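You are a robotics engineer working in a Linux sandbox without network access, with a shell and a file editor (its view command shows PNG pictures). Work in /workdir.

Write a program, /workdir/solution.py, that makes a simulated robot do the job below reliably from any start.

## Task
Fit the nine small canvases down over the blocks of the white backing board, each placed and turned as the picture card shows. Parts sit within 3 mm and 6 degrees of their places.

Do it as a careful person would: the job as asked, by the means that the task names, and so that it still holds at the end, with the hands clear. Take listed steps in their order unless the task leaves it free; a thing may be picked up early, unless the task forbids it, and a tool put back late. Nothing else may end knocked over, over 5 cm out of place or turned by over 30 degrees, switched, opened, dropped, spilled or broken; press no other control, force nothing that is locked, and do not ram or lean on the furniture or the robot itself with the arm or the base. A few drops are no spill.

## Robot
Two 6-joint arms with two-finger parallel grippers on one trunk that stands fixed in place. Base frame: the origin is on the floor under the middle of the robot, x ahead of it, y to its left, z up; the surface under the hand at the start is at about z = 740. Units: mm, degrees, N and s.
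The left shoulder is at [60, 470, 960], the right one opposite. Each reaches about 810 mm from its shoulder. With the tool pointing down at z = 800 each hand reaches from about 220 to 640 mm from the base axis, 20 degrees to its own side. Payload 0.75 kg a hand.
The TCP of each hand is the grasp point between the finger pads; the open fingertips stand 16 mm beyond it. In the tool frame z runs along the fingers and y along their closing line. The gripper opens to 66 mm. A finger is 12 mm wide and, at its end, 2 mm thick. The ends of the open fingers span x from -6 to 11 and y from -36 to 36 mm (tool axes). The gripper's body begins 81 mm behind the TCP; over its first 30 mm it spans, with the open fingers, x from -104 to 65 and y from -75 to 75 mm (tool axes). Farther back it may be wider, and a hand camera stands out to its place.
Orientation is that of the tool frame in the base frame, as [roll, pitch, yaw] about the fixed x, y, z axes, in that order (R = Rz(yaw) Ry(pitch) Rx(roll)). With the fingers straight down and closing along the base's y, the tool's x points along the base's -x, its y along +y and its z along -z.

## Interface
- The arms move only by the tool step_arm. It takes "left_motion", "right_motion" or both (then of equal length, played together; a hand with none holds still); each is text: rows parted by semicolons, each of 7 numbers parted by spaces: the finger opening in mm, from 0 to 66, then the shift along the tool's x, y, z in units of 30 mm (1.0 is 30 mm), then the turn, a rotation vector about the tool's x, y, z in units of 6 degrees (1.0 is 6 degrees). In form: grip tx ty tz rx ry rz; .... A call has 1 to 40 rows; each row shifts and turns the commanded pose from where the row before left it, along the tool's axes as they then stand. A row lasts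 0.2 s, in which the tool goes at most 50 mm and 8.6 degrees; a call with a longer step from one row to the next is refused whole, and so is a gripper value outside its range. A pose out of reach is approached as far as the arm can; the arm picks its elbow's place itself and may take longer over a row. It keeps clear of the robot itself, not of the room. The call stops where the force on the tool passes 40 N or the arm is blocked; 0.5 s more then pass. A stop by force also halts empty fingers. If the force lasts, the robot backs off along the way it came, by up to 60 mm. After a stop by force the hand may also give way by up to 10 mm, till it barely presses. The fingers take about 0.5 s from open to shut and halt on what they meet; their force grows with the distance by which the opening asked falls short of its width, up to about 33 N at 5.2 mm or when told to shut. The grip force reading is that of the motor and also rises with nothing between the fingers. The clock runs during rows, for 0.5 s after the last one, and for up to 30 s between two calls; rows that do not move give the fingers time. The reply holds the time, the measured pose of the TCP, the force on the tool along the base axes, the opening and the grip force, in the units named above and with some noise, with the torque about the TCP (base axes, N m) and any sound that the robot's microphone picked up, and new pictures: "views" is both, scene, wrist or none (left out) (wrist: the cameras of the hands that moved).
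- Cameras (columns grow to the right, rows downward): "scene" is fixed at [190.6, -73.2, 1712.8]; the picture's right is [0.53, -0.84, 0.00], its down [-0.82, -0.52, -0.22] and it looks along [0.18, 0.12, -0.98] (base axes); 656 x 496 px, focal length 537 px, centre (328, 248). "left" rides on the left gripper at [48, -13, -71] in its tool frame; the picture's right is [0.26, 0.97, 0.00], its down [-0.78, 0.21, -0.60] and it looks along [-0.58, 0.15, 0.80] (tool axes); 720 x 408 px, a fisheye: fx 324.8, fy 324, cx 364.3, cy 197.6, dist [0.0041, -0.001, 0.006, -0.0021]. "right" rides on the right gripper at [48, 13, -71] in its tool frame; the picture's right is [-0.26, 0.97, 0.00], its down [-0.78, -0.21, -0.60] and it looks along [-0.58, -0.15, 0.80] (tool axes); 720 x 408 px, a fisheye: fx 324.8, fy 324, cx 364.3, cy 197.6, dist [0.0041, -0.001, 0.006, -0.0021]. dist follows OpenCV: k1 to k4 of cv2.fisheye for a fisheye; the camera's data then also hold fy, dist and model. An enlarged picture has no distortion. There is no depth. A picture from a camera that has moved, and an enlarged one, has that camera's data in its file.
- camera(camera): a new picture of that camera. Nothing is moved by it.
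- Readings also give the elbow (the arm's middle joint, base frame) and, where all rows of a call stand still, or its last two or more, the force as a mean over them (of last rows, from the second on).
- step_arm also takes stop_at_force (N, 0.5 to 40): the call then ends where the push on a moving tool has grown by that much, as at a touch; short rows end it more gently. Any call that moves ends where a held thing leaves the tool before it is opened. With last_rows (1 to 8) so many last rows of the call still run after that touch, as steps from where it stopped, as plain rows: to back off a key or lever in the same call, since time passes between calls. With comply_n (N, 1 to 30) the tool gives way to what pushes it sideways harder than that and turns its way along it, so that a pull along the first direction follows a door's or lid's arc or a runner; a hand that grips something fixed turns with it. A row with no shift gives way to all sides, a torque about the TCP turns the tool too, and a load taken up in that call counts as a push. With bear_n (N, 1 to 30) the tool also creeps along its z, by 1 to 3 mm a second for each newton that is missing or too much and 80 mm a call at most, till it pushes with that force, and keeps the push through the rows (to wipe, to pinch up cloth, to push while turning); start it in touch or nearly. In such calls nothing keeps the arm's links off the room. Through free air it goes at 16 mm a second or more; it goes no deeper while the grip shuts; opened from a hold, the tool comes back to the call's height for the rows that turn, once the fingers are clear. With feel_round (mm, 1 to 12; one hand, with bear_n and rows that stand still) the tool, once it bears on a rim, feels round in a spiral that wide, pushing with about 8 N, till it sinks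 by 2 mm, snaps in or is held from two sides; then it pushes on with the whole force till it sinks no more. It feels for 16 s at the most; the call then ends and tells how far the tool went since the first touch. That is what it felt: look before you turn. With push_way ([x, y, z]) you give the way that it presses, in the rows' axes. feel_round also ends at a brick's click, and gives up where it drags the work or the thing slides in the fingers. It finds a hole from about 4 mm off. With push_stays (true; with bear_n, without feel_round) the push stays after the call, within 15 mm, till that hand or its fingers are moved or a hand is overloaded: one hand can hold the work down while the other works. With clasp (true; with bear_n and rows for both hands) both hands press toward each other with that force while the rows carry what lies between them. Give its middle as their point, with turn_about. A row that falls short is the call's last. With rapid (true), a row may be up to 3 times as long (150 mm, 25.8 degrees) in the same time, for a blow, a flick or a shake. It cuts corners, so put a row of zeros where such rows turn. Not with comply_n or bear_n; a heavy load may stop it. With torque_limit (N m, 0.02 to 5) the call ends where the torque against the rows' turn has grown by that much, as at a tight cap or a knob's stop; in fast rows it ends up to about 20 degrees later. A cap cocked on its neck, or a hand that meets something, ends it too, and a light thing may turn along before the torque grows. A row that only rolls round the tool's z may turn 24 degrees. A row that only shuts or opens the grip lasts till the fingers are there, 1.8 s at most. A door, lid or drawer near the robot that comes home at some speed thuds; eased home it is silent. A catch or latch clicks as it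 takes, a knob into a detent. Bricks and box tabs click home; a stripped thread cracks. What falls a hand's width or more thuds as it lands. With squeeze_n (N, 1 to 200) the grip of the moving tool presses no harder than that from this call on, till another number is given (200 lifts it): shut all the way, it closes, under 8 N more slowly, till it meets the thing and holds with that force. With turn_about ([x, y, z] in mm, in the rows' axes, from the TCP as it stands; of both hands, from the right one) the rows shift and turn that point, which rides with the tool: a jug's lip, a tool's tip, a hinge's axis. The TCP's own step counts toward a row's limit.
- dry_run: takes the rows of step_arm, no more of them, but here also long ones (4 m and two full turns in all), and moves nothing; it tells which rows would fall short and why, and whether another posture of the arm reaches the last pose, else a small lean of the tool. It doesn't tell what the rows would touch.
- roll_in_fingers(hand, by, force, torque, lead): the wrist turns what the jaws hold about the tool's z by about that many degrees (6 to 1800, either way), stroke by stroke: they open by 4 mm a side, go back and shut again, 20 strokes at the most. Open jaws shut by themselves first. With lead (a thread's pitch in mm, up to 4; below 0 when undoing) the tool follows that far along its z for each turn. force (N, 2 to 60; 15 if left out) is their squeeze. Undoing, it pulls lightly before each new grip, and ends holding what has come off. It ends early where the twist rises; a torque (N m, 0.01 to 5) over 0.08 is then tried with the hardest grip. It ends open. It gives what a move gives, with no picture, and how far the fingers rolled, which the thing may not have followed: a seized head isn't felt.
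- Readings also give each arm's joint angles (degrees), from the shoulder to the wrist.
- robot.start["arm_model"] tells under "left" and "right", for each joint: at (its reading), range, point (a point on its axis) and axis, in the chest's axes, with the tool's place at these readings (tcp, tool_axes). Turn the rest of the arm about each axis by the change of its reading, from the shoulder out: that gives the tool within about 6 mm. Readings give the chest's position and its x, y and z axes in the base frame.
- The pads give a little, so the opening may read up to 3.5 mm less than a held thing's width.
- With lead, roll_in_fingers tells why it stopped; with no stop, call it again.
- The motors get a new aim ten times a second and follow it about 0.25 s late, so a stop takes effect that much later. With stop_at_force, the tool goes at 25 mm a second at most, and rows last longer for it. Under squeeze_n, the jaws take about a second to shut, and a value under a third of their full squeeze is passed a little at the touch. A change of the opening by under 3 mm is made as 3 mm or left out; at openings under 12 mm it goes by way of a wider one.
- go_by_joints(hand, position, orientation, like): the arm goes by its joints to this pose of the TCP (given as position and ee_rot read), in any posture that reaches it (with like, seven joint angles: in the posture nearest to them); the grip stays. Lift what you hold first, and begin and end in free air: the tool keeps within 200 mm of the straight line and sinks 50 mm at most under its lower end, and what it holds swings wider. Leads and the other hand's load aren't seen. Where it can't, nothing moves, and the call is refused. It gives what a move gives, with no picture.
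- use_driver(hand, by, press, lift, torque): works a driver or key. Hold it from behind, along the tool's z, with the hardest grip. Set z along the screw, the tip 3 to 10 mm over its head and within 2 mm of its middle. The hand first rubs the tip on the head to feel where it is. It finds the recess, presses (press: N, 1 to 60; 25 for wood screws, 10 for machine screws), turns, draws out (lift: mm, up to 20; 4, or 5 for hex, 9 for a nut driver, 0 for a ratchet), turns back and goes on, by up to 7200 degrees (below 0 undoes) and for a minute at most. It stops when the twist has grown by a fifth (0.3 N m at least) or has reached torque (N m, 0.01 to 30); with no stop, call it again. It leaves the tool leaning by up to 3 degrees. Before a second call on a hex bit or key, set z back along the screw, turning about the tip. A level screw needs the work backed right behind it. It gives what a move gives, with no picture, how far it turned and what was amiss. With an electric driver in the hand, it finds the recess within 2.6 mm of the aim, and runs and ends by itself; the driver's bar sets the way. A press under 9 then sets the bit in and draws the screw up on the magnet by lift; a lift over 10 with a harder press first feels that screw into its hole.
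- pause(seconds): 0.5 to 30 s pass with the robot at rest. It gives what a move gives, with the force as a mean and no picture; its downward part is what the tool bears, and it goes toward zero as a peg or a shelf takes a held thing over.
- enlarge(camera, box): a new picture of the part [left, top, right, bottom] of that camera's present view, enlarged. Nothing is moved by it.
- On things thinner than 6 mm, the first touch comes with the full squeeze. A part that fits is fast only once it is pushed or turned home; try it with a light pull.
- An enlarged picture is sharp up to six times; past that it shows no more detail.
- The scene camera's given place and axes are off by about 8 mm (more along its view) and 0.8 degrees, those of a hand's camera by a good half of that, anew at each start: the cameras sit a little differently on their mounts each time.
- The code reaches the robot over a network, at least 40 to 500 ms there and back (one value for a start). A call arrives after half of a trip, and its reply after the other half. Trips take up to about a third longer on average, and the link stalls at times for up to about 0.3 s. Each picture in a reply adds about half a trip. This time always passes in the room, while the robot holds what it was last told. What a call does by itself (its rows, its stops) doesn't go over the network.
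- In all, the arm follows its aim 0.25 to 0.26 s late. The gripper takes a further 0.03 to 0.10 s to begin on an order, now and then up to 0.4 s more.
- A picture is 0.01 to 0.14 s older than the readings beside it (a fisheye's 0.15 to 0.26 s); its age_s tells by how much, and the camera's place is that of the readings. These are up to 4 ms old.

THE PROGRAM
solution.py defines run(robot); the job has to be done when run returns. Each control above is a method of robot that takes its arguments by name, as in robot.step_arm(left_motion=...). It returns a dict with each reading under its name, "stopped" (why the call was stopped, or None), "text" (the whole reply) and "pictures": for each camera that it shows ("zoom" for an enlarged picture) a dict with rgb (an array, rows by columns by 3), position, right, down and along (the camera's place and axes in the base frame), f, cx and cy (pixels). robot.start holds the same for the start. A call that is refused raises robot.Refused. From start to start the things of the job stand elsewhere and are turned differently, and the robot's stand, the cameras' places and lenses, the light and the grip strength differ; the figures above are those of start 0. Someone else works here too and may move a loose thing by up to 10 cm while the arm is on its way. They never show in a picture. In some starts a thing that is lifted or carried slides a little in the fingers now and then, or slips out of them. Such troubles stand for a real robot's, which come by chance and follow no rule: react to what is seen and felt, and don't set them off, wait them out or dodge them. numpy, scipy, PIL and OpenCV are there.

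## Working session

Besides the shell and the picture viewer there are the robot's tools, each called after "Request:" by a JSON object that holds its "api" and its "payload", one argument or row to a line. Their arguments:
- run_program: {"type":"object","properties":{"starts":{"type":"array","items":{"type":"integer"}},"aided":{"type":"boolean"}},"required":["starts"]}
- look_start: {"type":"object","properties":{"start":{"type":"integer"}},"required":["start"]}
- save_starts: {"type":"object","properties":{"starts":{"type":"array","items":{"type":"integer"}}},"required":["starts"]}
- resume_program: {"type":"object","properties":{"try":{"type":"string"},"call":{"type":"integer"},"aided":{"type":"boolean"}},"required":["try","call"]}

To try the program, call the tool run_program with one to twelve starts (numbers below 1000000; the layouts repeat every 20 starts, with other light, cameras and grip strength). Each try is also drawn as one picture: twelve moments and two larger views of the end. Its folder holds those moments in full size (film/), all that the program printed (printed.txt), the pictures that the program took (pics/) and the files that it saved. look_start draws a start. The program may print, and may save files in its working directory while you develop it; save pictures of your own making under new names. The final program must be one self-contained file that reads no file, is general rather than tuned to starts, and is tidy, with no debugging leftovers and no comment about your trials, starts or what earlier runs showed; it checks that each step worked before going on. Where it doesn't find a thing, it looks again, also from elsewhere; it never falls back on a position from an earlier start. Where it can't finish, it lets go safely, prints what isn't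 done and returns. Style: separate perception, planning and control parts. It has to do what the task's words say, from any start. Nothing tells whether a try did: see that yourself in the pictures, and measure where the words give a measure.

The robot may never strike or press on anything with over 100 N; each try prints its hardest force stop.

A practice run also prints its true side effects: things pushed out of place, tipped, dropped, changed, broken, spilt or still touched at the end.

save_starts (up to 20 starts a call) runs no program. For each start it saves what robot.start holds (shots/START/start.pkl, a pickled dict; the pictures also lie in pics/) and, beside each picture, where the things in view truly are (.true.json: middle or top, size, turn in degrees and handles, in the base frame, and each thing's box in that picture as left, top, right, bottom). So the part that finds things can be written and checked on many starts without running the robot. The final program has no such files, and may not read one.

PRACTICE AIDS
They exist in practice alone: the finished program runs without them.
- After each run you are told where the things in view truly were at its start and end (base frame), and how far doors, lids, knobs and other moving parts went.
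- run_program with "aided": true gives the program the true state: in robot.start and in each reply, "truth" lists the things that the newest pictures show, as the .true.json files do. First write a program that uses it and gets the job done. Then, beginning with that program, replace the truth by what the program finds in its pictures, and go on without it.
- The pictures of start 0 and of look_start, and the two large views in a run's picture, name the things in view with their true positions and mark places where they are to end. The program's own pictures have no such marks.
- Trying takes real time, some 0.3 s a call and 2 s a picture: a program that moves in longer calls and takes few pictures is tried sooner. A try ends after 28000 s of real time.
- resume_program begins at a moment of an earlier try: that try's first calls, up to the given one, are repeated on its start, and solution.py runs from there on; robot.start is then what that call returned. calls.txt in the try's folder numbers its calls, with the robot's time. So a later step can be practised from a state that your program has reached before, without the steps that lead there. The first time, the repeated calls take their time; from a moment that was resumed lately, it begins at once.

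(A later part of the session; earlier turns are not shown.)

View /workdir/runs/021_start113/film.png

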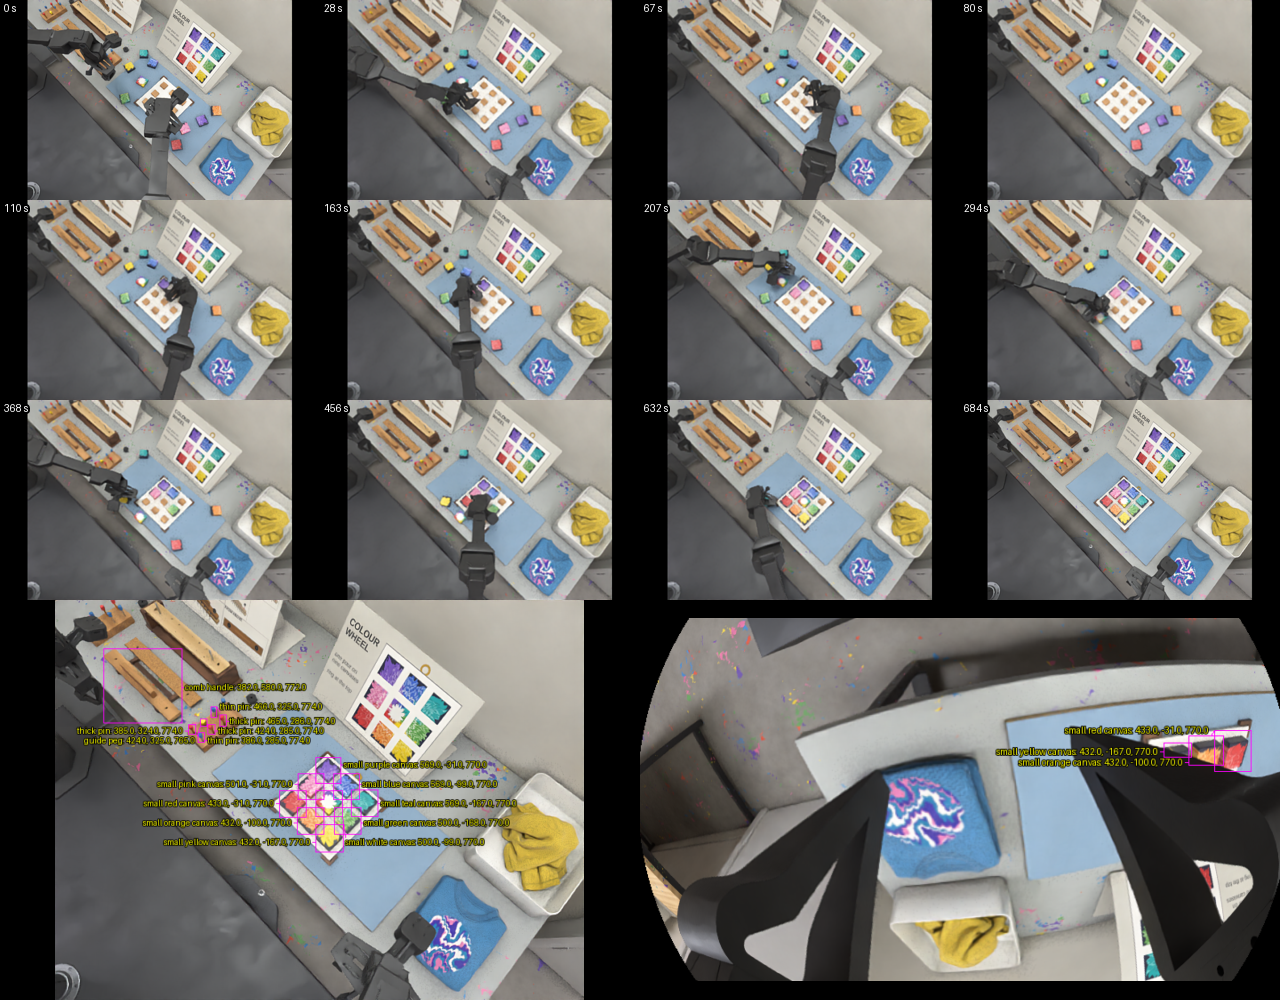

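```bash
cd /workdir; wc -l src/*.py solution.py; awk 'length>118{print FILENAME":"FNR": "length}' src/*.py; cat build.sh; ls runs | tail -15
```

```text
   120 src/a_head.py
   470 src/b_see.py
   142 src/c_model.py
   332 src/d_plan.py
   139 src/e_control.py
   427 src/f_job.py
  1630 solution.py
  3260 total
src/d_plan.py:33: 119
src/d_plan.py:328: 122
src/f_job.py:62: 120
src/f_job.py:287: 119
#!/bin/sh
cd /workdir
cat src/a_head.py src/b_see.py src/c_model.py src/d_plan.py src/e_control.py src/f_job.py > dev/sol.py
if [ "$1" = final ]; then cp dev/sol.py solution.py; else cat dev/sol.py dev/tail.py > solution.py; fi
python3 -c "import ast;ast.parse(open('solution.py').read())"
015_start116
015_start117
015_start119
021_start113
021_start202
021_start205
021_start209
021_start218
021_start237
021_start244
021_start248
021_start252
021_start277
021_start281
021_start284
```

```bash
cd /workdir; cat src/a_head.py src/b_see.py
```

```text
"""Fits nine small canvases over the blocks of a backing board, as a picture card shows.

Parts: geometry, perception, arm model, planning, control, and the job itself.
Poses are 4x4 matrices, lengths are in mm. The world frame lies in the middle of the
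backing board's white face, with x away from the robot and z up. A canvas's frame lies in the
middle of its painted face, with x toward the top of the picture.
"""
import itertools
from collections import Counter
from dataclasses import dataclass

import cv2
import numpy as np
from numpy.linalg import inv, norm

# The things of the job.
TABLE_IN_BASE = 740.0
TABLE_Z, MAT_Z = -21.0, -9.0
MAT_HALF = np.array([160.0, 300.0])
BOARD_HALF, PITCH, RING_AT = 108.0, 68.0, 118.0
BLOCK_HALF, BLOCK_HEIGHT, BLOCK_BEVEL = 16.5, 11.0, 2.1
CANVAS_HALF, CANVAS_HEIGHT = 25.0, 18.0
CARD_SCALE = 1.14                   # of the printed picture, against the canvases
CELLS = list(itertools.product((1, 0, -1), repeat=2))
SQUARE = np.array([[1, 1], [-1, 1], [-1, -1], [1, -1]], float)

# The gripper.
FINGERTIP = np.array([2.5, 0.0, 16.0])
WIDE_OPEN, RELEASE, SQUEEZE = 66.0, 60.0, 41.0


class Trouble(Exception):
    """A step did not work; the job looks again and goes on."""


# ------------------------------------------------------------------------ geometry

def frame(position=(0, 0, 0), rotation=None):
    pose = np.eye(4)
    pose[:3, 3] = position
    if rotation is not None:
        pose[:3, :3] = rotation
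    return pose


def twist(step):
    """The pose for a shift and a rotation vector (radians)."""
    return frame(step[:3], cv2.Rodrigues(np.array(step[3:], float))[0])


def untwist(pose):
    m = pose[:3, :3]
    half_sine = np.array([m[2, 1] - m[1, 2], m[0, 2] - m[2, 0], m[1, 0] - m[0, 1]]) / 2
    angle = np.arctan2(norm(half_sine), (np.trace(m) - 1) / 2)
    return np.r_[pose[:3, 3], half_sine * angle / max(norm(half_sine), 1e-12)]


def turn(axis, degrees):
    return twist(np.r_[0, 0, 0, np.radians(degrees) * np.eye(3)["xyz".index(axis)]])


def shift(x=0.0, y=0.0, z=0.0):
    return frame((x, y, z))


def apply(pose, points):
    return np.asarray(points, float) @ pose[:3, :3].T + pose[:3, 3]


def unit(vectors):
    return vectors / np.maximum(norm(vectors, axis=-1, keepdims=True), 1e-12)


def squared_up(matrix):
    u, _, vt = np.linalg.svd(matrix)
    return u @ vt


def difference(a, b):
    """Distance (mm) and angle (degrees) between two poses."""
    step = untwist(inv(a) @ b)
    return norm(step[:3]), np.degrees(norm(step[3:]))


def slope(pose):
    """Angle of a pose's z axis from straight up, in degrees."""
    return np.degrees(np.arccos(np.clip(pose[2, 2], -1, 1)))


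def plane_grid(xs, ys, z=0.0):
    x, y = np.meshgrid(xs, ys, indexing="ij")
    return np.stack([x, y, np.full_like(x, z)], -1)


def box_outline(low, high, count=4):
    """Points along the twelve edges of a box."""
    steps = np.array(list(itertools.product(range(count), repeat=3)))
    on_edge = np.isin(steps, (0, count - 1)).sum(1) >= 2
    return np.add(low, steps[on_edge] / (count - 1) * np.subtract(high, low))


def finger_outline(opening, side):
    """Points along the edges of one tapering finger, in the tool frame."""
    heights = np.array([16, 11, 6, 0, -10, -22, -34, -45, -62, -81], float)
    knots = [-81, -62, -45, 16]
    profile = [np.interp(heights, knots, values) for values in
               ([-24, -30, -24, -4], [25, 29, 32, 9], [6, 6, 5, 0], [25, 27, 25, 2.5])]
    return np.array([[x, side * (opening / 2 + y), z] for z, x0, x1, y0, y1 in zip(heights, *profile)
                     for x in (x0, (x0 + x1) / 2, x1) for y in (y0, y1)])


def seat(cell):
    """The pose of a canvas that is fitted over the block of this cell."""
    return shift(cell[0] * PITCH, cell[1] * PITCH, CANVAS_HEIGHT)


CANVAS_BOX = [-CANVAS_HALF, -CANVAS_HALF, -CANVAS_HEIGHT], [CANVAS_HALF, CANVAS_HALF, 0]
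CANVAS_OUTLINE = box_outline(*CANVAS_BOX, 7)
CANVAS_MOUTH = np.array([0, 0, -CANVAS_HEIGHT])
FINGERS_DOWN = turn("y", 180)


# ---------------------------------------------------------------------- perception

SURE_MATCH, FAIR_MATCH = 0.8, 0.66      # of a canvas's pattern with the card's


def blur(image, sigma):
    return cv2.GaussianBlur(image, (0, 0), sigma)


def blur_inside(image, weight, sigma):
    """Blurs a colour image without letting in what the weight leaves out."""
    return blur(image * weight[..., None], sigma) / (blur(weight, sigma)[..., None] + 1e-4)


def camera_pose(picture):
    axes = np.stack([picture["right"], picture["down"], picture["along"]], 1)
    return frame(picture["position"], squared_up(axes))


class Camera:
    """Takes pictures and rids them of their colour cast, which shows in the grey things of its first picture."""

    def __init__(self, robot, name):
        self.robot, self.name = robot, name
        rgb = blur(np.asarray(robot.start["pictures"][name]["rgb"], np.float32), 1.5).reshape(-1, 3)
        grey = rgb[(rgb.min(1) > np.maximum(0.6 * rgb.max(1), 15)) & (rgb.max(1) < 245)]
        cast = np.median(grey / grey[:, 1:2], axis=0) if len(grey) else np.ones(3)
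        self.gains = cast.max() / cast

    def balanced(self, picture):
        return {**picture, "rgb": np.minimum(picture["rgb"] * self.gains, 255)}

    def picture(self):
        return self.balanced(self.robot.camera(camera=self.name)["pictures"][self.name])

    def enlarged(self, view, points):
        """A picture of that part of the view where the points lie; None if they lie outside it."""
        pixels = view.project(points)
        low, high = np.maximum(pixels.min(0), 0), np.minimum(pixels.max(0), view.size)
        if min(high - low) < 20:
            return None
        reply = self.robot.enlarge(camera=self.name, box=[int(value) for value in (*low, *high)])
        return self.balanced(reply["pictures"]["zoom"])


class View:
    """A picture, its lens, the camera's pose in the world, and the parts that the hand hides."""

    def __init__(self, picture, pose):
        self.rgb = np.asarray(picture["rgb"], np.float32)
        self.pose = pose
        self.focal = np.array([picture["f"], picture.get("fy", picture["f"])], float)
        self.centre = np.array([picture["cx"], picture["cy"]], float)
        self.fisheye = np.array(picture["dist"], float) if picture.get("model") == "fisheye" else None
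        self.size = np.array(self.rgb.shape[1::-1])
        self.open = np.ones(self.rgb.shape[:2], np.float32)
        if self.fisheye is not None:
            self.open[norm(plane_grid(np.arange(self.size[1]), np.arange(self.size[0]))[..., 1::-1]
                           - self.centre, axis=-1) > 1.07 * self.focal[0]] = 0

    def pixels(self, local):
        """Where points of the camera's own frame appear."""
        if self.fisheye is None:
            scale = 1 / np.maximum(local[..., 2], 1e-3)
        else:
            radius = np.hypot(local[..., 0], local[..., 1]) + 1e-9
            angle = np.arctan2(radius, local[..., 2])
            scale = angle * np.polyval(np.r_[self.fisheye[::-1], 1], angle ** 2) / radius
        return np.clip(local[..., :2] * scale[..., None] * self.focal + self.centre, -2e4, 2e4)

    def project(self, points):
        return self.pixels(apply(inv(self.pose), points))

    def straighten(self, pixels):
        """Pixels as points on the plane one unit before the camera."""
        flat = (np.asarray(pixels, float) - self.centre) / self.focal
        if self.fisheye is None:
            return flat
        return cv2.fisheye.undistortPoints(flat[None], np.eye(3), self.fisheye)[0]

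    def sample(self, image, pixels):
        return cv2.remap(image, pixels.astype(np.float32), None, cv2.INTER_LINEAR)

    def patch(self, pose, grid):
        """The colours at a grid of points given in some frame, and which of them can be seen."""
        pixels = self.pixels(apply(inv(self.pose) @ pose, grid))
        return self.sample(self.rgb, pixels), self.sample(self.open, pixels) > 0.99

    def without(self, bodies, margin):
        """The open part of the picture, less the outlines of convex bodies."""
        covered = np.zeros(self.open.shape, np.uint8)
        for points in bodies:
            local = apply(inv(self.pose), points)
            local = local[local[:, 2] > -0.3 * norm(local, axis=1)]
            if len(local) > 2:
                hull = cv2.convexHull(np.round(self.pixels(local)).astype(np.int32))
                cv2.fillConvexPoly(covered, hull, 1)
        return self.open * (1 - cv2.dilate(covered, np.ones((2 * margin + 1,) * 2, np.uint8)))


def is_white(rgb):
    return (rgb.min(-1) > 0.8 * rgb.max(-1)) & (rgb.min(-1) > 55)


def is_wood(rgb):
    return (rgb[..., 0] > 1.22 * rgb[..., 2]) & (rgb[..., 0] > 45)


def is_mat(rgb):
    return (rgb[..., 2] > 1.13 * rgb[..., 0]) & (rgb[..., 2] > 55)


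def is_paint(rgb):
    return rgb.min(-1) < 235


def border_points(corners, spacing):
    """Points and directions along edges; seen from the camera, white lies to their right."""
    points, directions = [], []
    for start, end in corners:
        count = int(norm(end - start) / spacing)
        for k in range(1, count):
            points.append(start + (end - start) * k / count)
            directions.append(unit(end - start))
    return np.reshape(points, (-1, 3)), np.reshape(directions, (-1, 3))


def ring_edges(corners):
    return list(zip(corners, np.roll(corners, -1, 0)))


def block_silhouette(cell, eye):
    """The edges of a bevelled block that stand against the board."""
    levels = ((BLOCK_HALF, 0), (BLOCK_HALF, BLOCK_HEIGHT - BLOCK_BEVEL), (BLOCK_HALF - BLOCK_BEVEL, BLOCK_HEIGHT))
    corners = np.array([[*(half * c + PITCH * np.array(cell)), z] for half, z in levels for c in SQUARE])
    faces = [[8, 9, 10, 11]] + [[k + i, k + (i + 1) % 4, k + 4 + (i + 1) % 4, k + 4 + i]
                                for k in (0, 4) for i in range(4)]
    edges = set()
    for face in faces:
        a, b, c = corners[face[:3]]
        if np.cross(b - a, c - b) @ (eye - a) > 0:
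            edges.update(zip(face, face[1:] + face[:1]))
    return [(corners[i], corners[j]) for i, j in sorted(edges) if (j, i) not in edges]


def find_edges(view, usable, pose, points, directions, inside_test, reach):
    """Searches across each expected edge for the step up to white."""
    to_camera = inv(pose)
    at = view.pixels(apply(to_camera, points))
    along = unit(view.pixels(apply(to_camera, points + 0.1 * directions)) - at)
    across = along[:, ::-1] * [-1, 1]
    steps = np.arange(-reach - 3, reach + 3.01, 0.5)
    lines = at[:, None] + across[:, None] * steps[:, None]
    colours = sum(view.sample(view.rgb, lines + k * along[:, None]) for k in (-1, 0, 1)) / 3
    colours = cv2.GaussianBlur(colours, (7, 1), 1.4)
    seen = view.sample(usable, lines) > 0.99
    level = colours.min(-1)
    rise = level[:, 7:-5] - level[:, 5:-7]
    plausible = (is_white(colours[:, 12:]) & inside_test(colours[:, :-12]) & seen[:, 12:] & seen[:, :-12]
                 & (level[:, 12:] > 1.12 * level[:, :-12]))
    best = (rise * plausible).argmax(1).clip(1, rise.shape[1] - 2)
    rows = np.arange(len(points))
    before, peak, after = (rise[rows, best + k] for k in (-1, 0, 1))
    found = plausible[rows, best] & (peak >= before) & (peak >= after) & (peak > 5)
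    offset = steps[6:-6][best] + 0.25 * (before - after) / np.minimum(before - 2 * peak + after, -1e-6)
    return points[found], (at + across * offset[:, None])[found], across[found]


@dataclass
class EdgeFit:
    pose: np.ndarray            # of the camera, in the frame of the edges
    information: np.ndarray     # about a twist of that pose
    matched: np.ndarray         # the points whose edge was found where the pose puts it


def fit_edges(view, usable, guess, spread, edge_sets, reaches):
    """Moves the camera from a guess (give or take the spread) till known edges meet the picture's."""
    pose, prior = guess, inv(spread)
    nudges = np.diag([1e-2] * 3 + [1e-4] * 3)
    for reach in reaches:
        found = [find_edges(view, usable, pose, *edges, reach) for edges in edge_sets(pose[:3, 3]) if len(edges[0])]
        points, pixels, across = (np.concatenate(part) for part in zip(*found))
        if len(points) < 25:
            return None

        def misses(camera):
            return ((view.pixels(apply(inv(camera), points)) - pixels) * across).sum(1)

        for _ in range(5):
            miss = misses(pose)
            jacobian = np.stack([(misses(pose @ twist(n)) - miss) / n.sum() for n in nudges], 1)
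            weight = 1 / (1 + (miss / max(0.5, 1.5 * np.median(abs(miss)))) ** 2)
            information = jacobian.T @ (jacobian * weight[:, None])
            pull = jacobian.T @ (weight * miss) + prior @ untwist(inv(guess) @ pose)
            pose = pose @ twist(-np.linalg.solve(information + prior, pull))
    return EdgeFit(pose, information, points[abs(misses(pose)) < 1.0])


def pose_spread(mm, degrees):
    return np.diag([mm ** 2] * 3 + [np.radians(degrees) ** 2] * 3)


def fit_board(view, canvases, spread, reaches):
    """The camera's pose from the edges of the bare blocks and of the board."""
    usable = view.without([apply(pose, CANVAS_OUTLINE) for pose in canvases], 3)
    rim = border_points(ring_edges(np.c_[SQUARE[::-1] * (BOARD_HALF - 0.25), np.zeros(4)]), 4.0)

    def edge_sets(eye):
        blocks = border_points([edge for cell in CELLS for edge in block_silhouette(cell, eye)], 2.5)
        return (*blocks, is_wood), (*rim, is_mat)

    return fit_edges(view, usable, view.pose, spread, edge_sets, reaches)


def spans_board(fit):
    """Whether a fit has blocks in every row and column, so that it cannot be off by one."""
    if fit is None or len(fit.matched) < 100:
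        return False
    edge_points = (abs(fit.matched[:, None, :2] - PITCH * np.array(CELLS)).max(-1) < BLOCK_HALF + 1).sum(0)
    blocks = edge_points.reshape(3, 3) >= 12
    return blocks.any(0).all() and blocks.any(1).all()


def find_board(view, centre, radius, turns):
    """Looks for nine blocks on white near a place; gives the board's pose in the view's world, or None."""
    step, half = 3.0, 120.0
    offsets = np.arange(-half, half + 1, step)
    place = abs(plane_grid(offsets, offsets)[..., :2])
    on_board = place.max(-1) < BOARD_HALF
    on_block = (abs(place - PITCH * np.round(place / PITCH).clip(0, 1)).max(-1) < BLOCK_HALF + 1) & on_board
    want_wood = np.float32(on_block / on_block.sum() - ~on_block / (~on_block).sum())
    want_white = np.float32((on_board & ~on_block) / (on_board & ~on_block).sum()
                            - 0.3 * ~on_board / (~on_board).sum() - 0.7 * on_block / on_block.sum())
    span = np.arange(-radius - half, radius + half + 1, step)
    best_score, best = 0.5, None
    for angle in turns:
        pose = centre @ turn("z", angle)
        colours, seen = view.patch(pose, plane_grid(span, span, BLOCK_HEIGHT / 2))
        score = (cv2.matchTemplate(np.float32(is_wood(colours) & seen), want_wood, cv2.TM_CCORR)
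                 + cv2.matchTemplate(np.float32(is_white(colours) & seen), want_white, cv2.TM_CCORR))
        i, j = np.unravel_index(score.argmax(), score.shape)
        if score[i, j] > best_score:
            best_score, best = score[i, j], pose @ shift(i * step - radius, j * step - radius)
    return best


def ring_evidence(view):
    """For each side of the board, by quarter turns from the world's x: how much it seems to bear the brass ring."""
    grid = plane_grid(np.arange(RING_AT - 3, RING_AT + 20), np.arange(-18.0, 19), -4.0)
    radius = norm(grid[..., :2] - [RING_AT, 0], axis=-1)
    evidence = []
    for side in range(4):
        colours, seen = view.patch(turn("z", 90 * side), grid)
        brass = seen & is_wood(colours)
        evidence.append(brass[abs(radius - 9) < 1.6].mean() - brass[abs(radius - 16.5) < 2].mean())
    return np.array(evidence)


def painted_squares(view):
    """Middles and areas of the squarish patches of colour that stand on white."""
    level = blur(view.rgb, 0.8).min(-1)
    paint = np.uint8(level < 0.78 * view.open * cv2.dilate(blur(level, 1.5), np.ones((41, 41), np.uint8)))
    paint = cv2.morphologyEx(paint, cv2.MORPH_CLOSE, np.ones((3, 3), np.uint8))
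    paint = cv2.morphologyEx(paint, cv2.MORPH_OPEN, np.ones((3, 3), np.uint8))
    paint = cv2.morphologyEx(paint, cv2.MORPH_CLOSE, np.ones((5, 5), np.uint8))
    contours, links = cv2.findContours(paint, cv2.RETR_CCOMP, cv2.CHAIN_APPROX_SIMPLE)
    squares = []
    for contour, link in zip(contours, links[0] if contours else []):
        hull = cv2.convexHull(contour)
        moments, sides = cv2.moments(hull), cv2.minAreaRect(hull)[1]
        area = moments["m00"]
        if link[3] < 0 and 250 < area < 15000 and area > 0.65 * np.prod(sides) and max(sides) < 2.2 * min(sides):
            squares.append((moments["m10"] / area, moments["m01"] / area, area))
    return np.reshape(squares, (-1, 3))


def find_card(view):
    """The pose of the card's picture (x up the picture, z out of it), or None."""
    squares = painted_squares(view)
    if len(squares) < 7:
        return None
    flat = view.straighten(squares[:, :2])
    layout = np.array(CELLS, float)
    best_miss, best = 0.08, None
    for corner in range(len(squares)):
        alike = np.flatnonzero(abs(np.log(squares[:, 2] / squares[corner, 2])) < 0.9)
        near = alike[np.argsort(norm(flat[alike] - flat[corner], axis=1))[1:4]]
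        for (up, left), way in itertools.product(itertools.permutations(near, 2), (1, -1)):
            axes = way * (flat[[up, left]] - flat[corner])
            if np.linalg.det(axes) > -0.6 * np.prod(norm(axes, axis=1)):
                continue
            gaps = norm((flat[corner] + (layout + way) @ axes)[:, None] - flat[alike], axis=2)
            hit = gaps.min(1) < 0.45 * norm(axes, axis=1).min()
            table = hit.reshape(3, 3)
            if min(*table.sum(0), *table.sum(1)) < 2 or hit.sum() < 7:
                continue
            points = np.c_[layout[hit] * PITCH * CARD_SCALE, np.zeros(hit.sum())]
            seen_at = flat[alike[gaps.argmin(1)[hit]]]
            _, rotation, position = cv2.solvePnP(points, seen_at, np.eye(3), None, flags=cv2.SOLVEPNP_SQPNP)
            local = twist(np.r_[position.ravel(), rotation.ravel()])
            fitted = apply(local, points)
            miss = abs(fitted[:, :2] / fitted[:, 2:] - seen_at).max() / norm(axes, axis=1).min()
            pose = view.pose @ local
            if miss < best_miss and pose[2, 0] > 0.5 and abs(pose[2, 1]) < 0.25:
                best_miss, best = miss, pose
    return best


def fit_card(view, card):
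    """Sharpens the card's pose on the edges of its nine squares; None unless all are in full view."""
    middles = np.array(CELLS) * PITCH * CARD_SCALE
    edges = border_points([edge for middle in middles for edge in
                           ring_edges(np.c_[middle + SQUARE * CANVAS_HALF * CARD_SCALE, np.zeros(4)])], 3.0)
    scale = view.focal[0] / norm(card[:3, 3] - view.pose[:3, 3])
    fit = fit_edges(view, view.open, inv(card) @ view.pose, pose_spread(100, 15),
                    lambda eye: [(*edges, is_paint)], [round(max(mm * scale, 2)) for mm in (7, 4, 2, 1)])
    if fit is None:
        return None
    per_square = (abs(fit.matched[:, None, :2] - middles).max(-1) < PITCH * CARD_SCALE / 2).sum(0)
    return view.pose @ inv(fit.pose) if per_square.min() > 0.55 * len(edges[0]) / 9 else None


class Painting:
    """One canvas's face as the card shows it, and the means to find it in a picture."""

    STEP = 0.75
    OFFSETS = np.arange(-31, 32) * STEP
    GRID = plane_grid(OFFSETS, OFFSETS)
    COARSE = 2.0
    COARSEST_PIXEL = 2.5

    def __init__(self, view, card, cell):
        place = card @ shift(*(np.array(cell) * PITCH * CARD_SCALE))
        fine = np.arange(-99, 100) * self.STEP / 3
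        sharp, seen = view.patch(place, plane_grid(fine, fine) * CARD_SCALE)
        paper = view.patch(place, plane_grid(np.array([-0.47, 0.47]) * PITCH, fine) * CARD_SCALE)[0]
        self.whole = seen.all()
        self.sharp = sharp * (230 / np.median(paper, axis=(0, 1)))
        self.face = blur(self.sharp, 1.3)[6:-6:3, 6:-6:3]
        self.coarse = cv2.resize(self.sharp[3:-3, 3:-3], (24, 24), interpolation=cv2.INTER_AREA)

    def look(self, view, pose, least_share=0.45):
        """The face at this pose, its visible part, and the picture's blur on it; None if it shows poorly."""
        eye = apply(inv(pose), view.pose[:3, 3])
        pixel = norm(eye) ** 2 / max(eye[2], 1e-3) / view.focal[0]
        if pixel > self.COARSEST_PIXEL:
            return None
        colours, seen = view.patch(pose, self.GRID)
        return (colours, np.float32(seen), 0.55 * pixel / self.STEP) if seen.mean() >= least_share else None

    def patterns(self, sight, sigma, widest):
        """What is left of the seen and the known face without noise and lighting."""
        colours, weight, softness = sight
        sigma = max(sigma, softness)
        levels = (np.sqrt(blur_inside(colours, weight, sigma) + 4),
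                  np.sqrt(blur_inside(self.face, weight, np.hypot(sigma, softness)) + 4))
        return [(level - blur_inside(level, weight, max(widest, 2 * sigma))) * weight[..., None] for level in levels]

    def match(self, view, pose):
        """How well the fine pattern at this pose agrees with the card's, up to 1."""
        sight = self.look(view, pose)
        if sight is None:
            return 0.0
        a, b = (p / np.sqrt(blur((p ** 2).mean(-1), 5) + 0.01)[..., None] for p in self.patterns(sight, 0.8, 0))
        return float((a * b).sum() / (norm(a) * norm(b) + 1e-9))

    def fit(self, view, guess, spread, sigmas=(4, 2, 0.8)):
        """Moves the canvas from a guess till its face meets the picture; gives the pose and the match."""
        pose, prior = guess, inv(spread)
        points = self.GRID.reshape(-1, 3)
        for sigma in sigmas:
            for _ in range(8):
                sight = self.look(view, pose)
                if sight is None:
                    return guess, 0.0
                found, wanted = self.patterns(sight, sigma, max(3 * sigma, 4))
                found *= norm(wanted) / (norm(found) + 1e-6)
                slopes = np.stack(np.gradient((found + wanted) / 2, self.STEP, axis=(0, 1)), -1).reshape(-1, 3, 2)
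                rays = points - apply(inv(pose), view.pose[:3, 3])
                by_shift = np.dstack([slopes, -(slopes @ (rays[:, :2] / rays[:, 2:])[..., None])])
                jacobian = np.dstack([by_shift, np.cross(points[:, None], by_shift)]).reshape(-1, 6)
                miss = (found - wanted).reshape(-1, 3)
                size = (miss ** 2).mean(1)
                inner = cv2.erode(sight[1], np.ones((3, 3), np.uint8)).ravel()
                noise = max((size * inner).sum() / (inner.sum() + 1), 1e-3)
                trust = np.repeat(inner / (1 + size / (3 * noise)), 3) / (40 * max(sigma, 1.5) ** 2 * noise)
                pull = jacobian.T @ (trust * miss.ravel()) + prior @ untwist(inv(guess) @ pose)
                step = -np.linalg.solve(jacobian.T @ (jacobian * trust[:, None]) + prior, pull)
                pose = pose @ twist(step)
                if norm(step * [1, 1, 0.5, 15, 15, 25]) < 0.04 * sigma:
                    break
        return pose, self.match(view, pose)

    def guesses(self, view, place, radius, leans):
        """Likely poses near a place, over all turns and the given leans, the best first."""
        count = round(radius / self.COARSE)
        offsets = (np.arange(2 * (24 + 2 * count)) - (23.5 + 2 * count)) * self.COARSE / 2
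        grid, wanted = plane_grid(offsets, offsets), blur(self.coarse, 0.8)
        scored = []
        for lean, angle in itertools.product(leans, range(0, 360, 12)):
            pose = shift(*place) @ lean @ turn("z", angle)
            colours = cv2.resize(view.patch(pose, grid)[0], None, fx=0.5, fy=0.5, interpolation=cv2.INTER_AREA)
            score = cv2.matchTemplate(blur(colours, 0.6), wanted, cv2.TM_CCOEFF_NORMED)
            i, j = np.unravel_index(score.argmax(), score.shape)
            scored.append((score[i, j], pose @ shift((i - count) * self.COARSE, (j - count) * self.COARSE)))
        chosen = []
        for _, pose in sorted(scored, key=lambda item: -item[0]):
            if len(chosen) < 4 and all(difference(pose, other)[1] > 20 for other in chosen):
                chosen.append(pose)
        return chosen

    def search(self, view, place, radius):
        """The pose of the canvas near a place, however it is turned or leans, and the agreement."""
        leaning = [turn("z", a) @ turn("y", 22) for a in range(0, 360, 60)]
        best = None, 0.0
        for leans in ([np.eye(4)], leaning):
            for guess in self.guesses(view, place, radius, leans):
                best = max(best, self.fit(view, guess, pose_spread(6, 12)), key=lambda item: item[1])
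                if best[1] > SURE_MATCH:
                    return best
        return best

    def likely_places(self, hues, step):
        """Rows and columns of a map of hues where this canvas's colours lie, the best first."""
        size = round(2 * CANVAS_HALF / step) | 1
        own = cv2.resize(hue_map(self.sharp), (size, size), interpolation=cv2.INTER_AREA)
        disc = np.float32(norm(plane_grid(*[np.arange(size) - size // 2] * 2), axis=-1) <= size // 2)[..., None]
        energy = cv2.matchTemplate((hues ** 2).sum(-1), disc, cv2.TM_CCORR)
        cost = np.inf
        for angle in range(0, 360, 30):
            turned = disc * cv2.warpAffine(own, cv2.getRotationMatrix2D((size // 2,) * 2, angle, 1), (size, size))
            agreement = cv2.matchTemplate(hues, turned, cv2.TM_CCORR)
            cost = np.minimum(cost, 1 - 2 * agreement / (energy + (turned ** 2).sum()))
        peaks = np.argwhere((cost == cv2.erode(cost, np.ones((size, size), np.uint8))) & (cost < 0.45))
        return peaks[np.argsort(cost[tuple(peaks.T)])[:3]] + size // 2


def hue_map(rgb):
    """The colours without their brightness; grey and black give zero."""
    mean = rgb.mean(-1, keepdims=True)
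    return np.float32((rgb - mean) / (mean + 25))


def find_canvases(view, paintings):
    """The poses of those canvases that the picture shows anywhere round the board."""
    if not paintings:
        return {}
    step = 4.0
    xs, ys = np.arange(-260, 261, step), np.arange(-460, 461, step)
    top = MAT_Z + CANVAS_HEIGHT
    colours, seen = view.patch(np.eye(4), plane_grid(xs, ys, top))
    hues = hue_map(colours) * seen[..., None]
    found = {}
    for cell, painting in paintings.items():
        best = FAIR_MATCH
        for i, j in painting.likely_places(hues, step):
            if painting.look(view, shift(xs[i], ys[j], top)) is None:
                continue
            pose, match = painting.search(view, (xs[i], ys[j], top), 18)
            if match > best and could_rest(pose):
                best, found[cell] = match, pose
            if best > SURE_MATCH:
                break
    return found


def could_rest(pose):
    return slope(pose) < 45 and TABLE_Z < pose[2, 3] < 4 * CANVAS_HEIGHT
```

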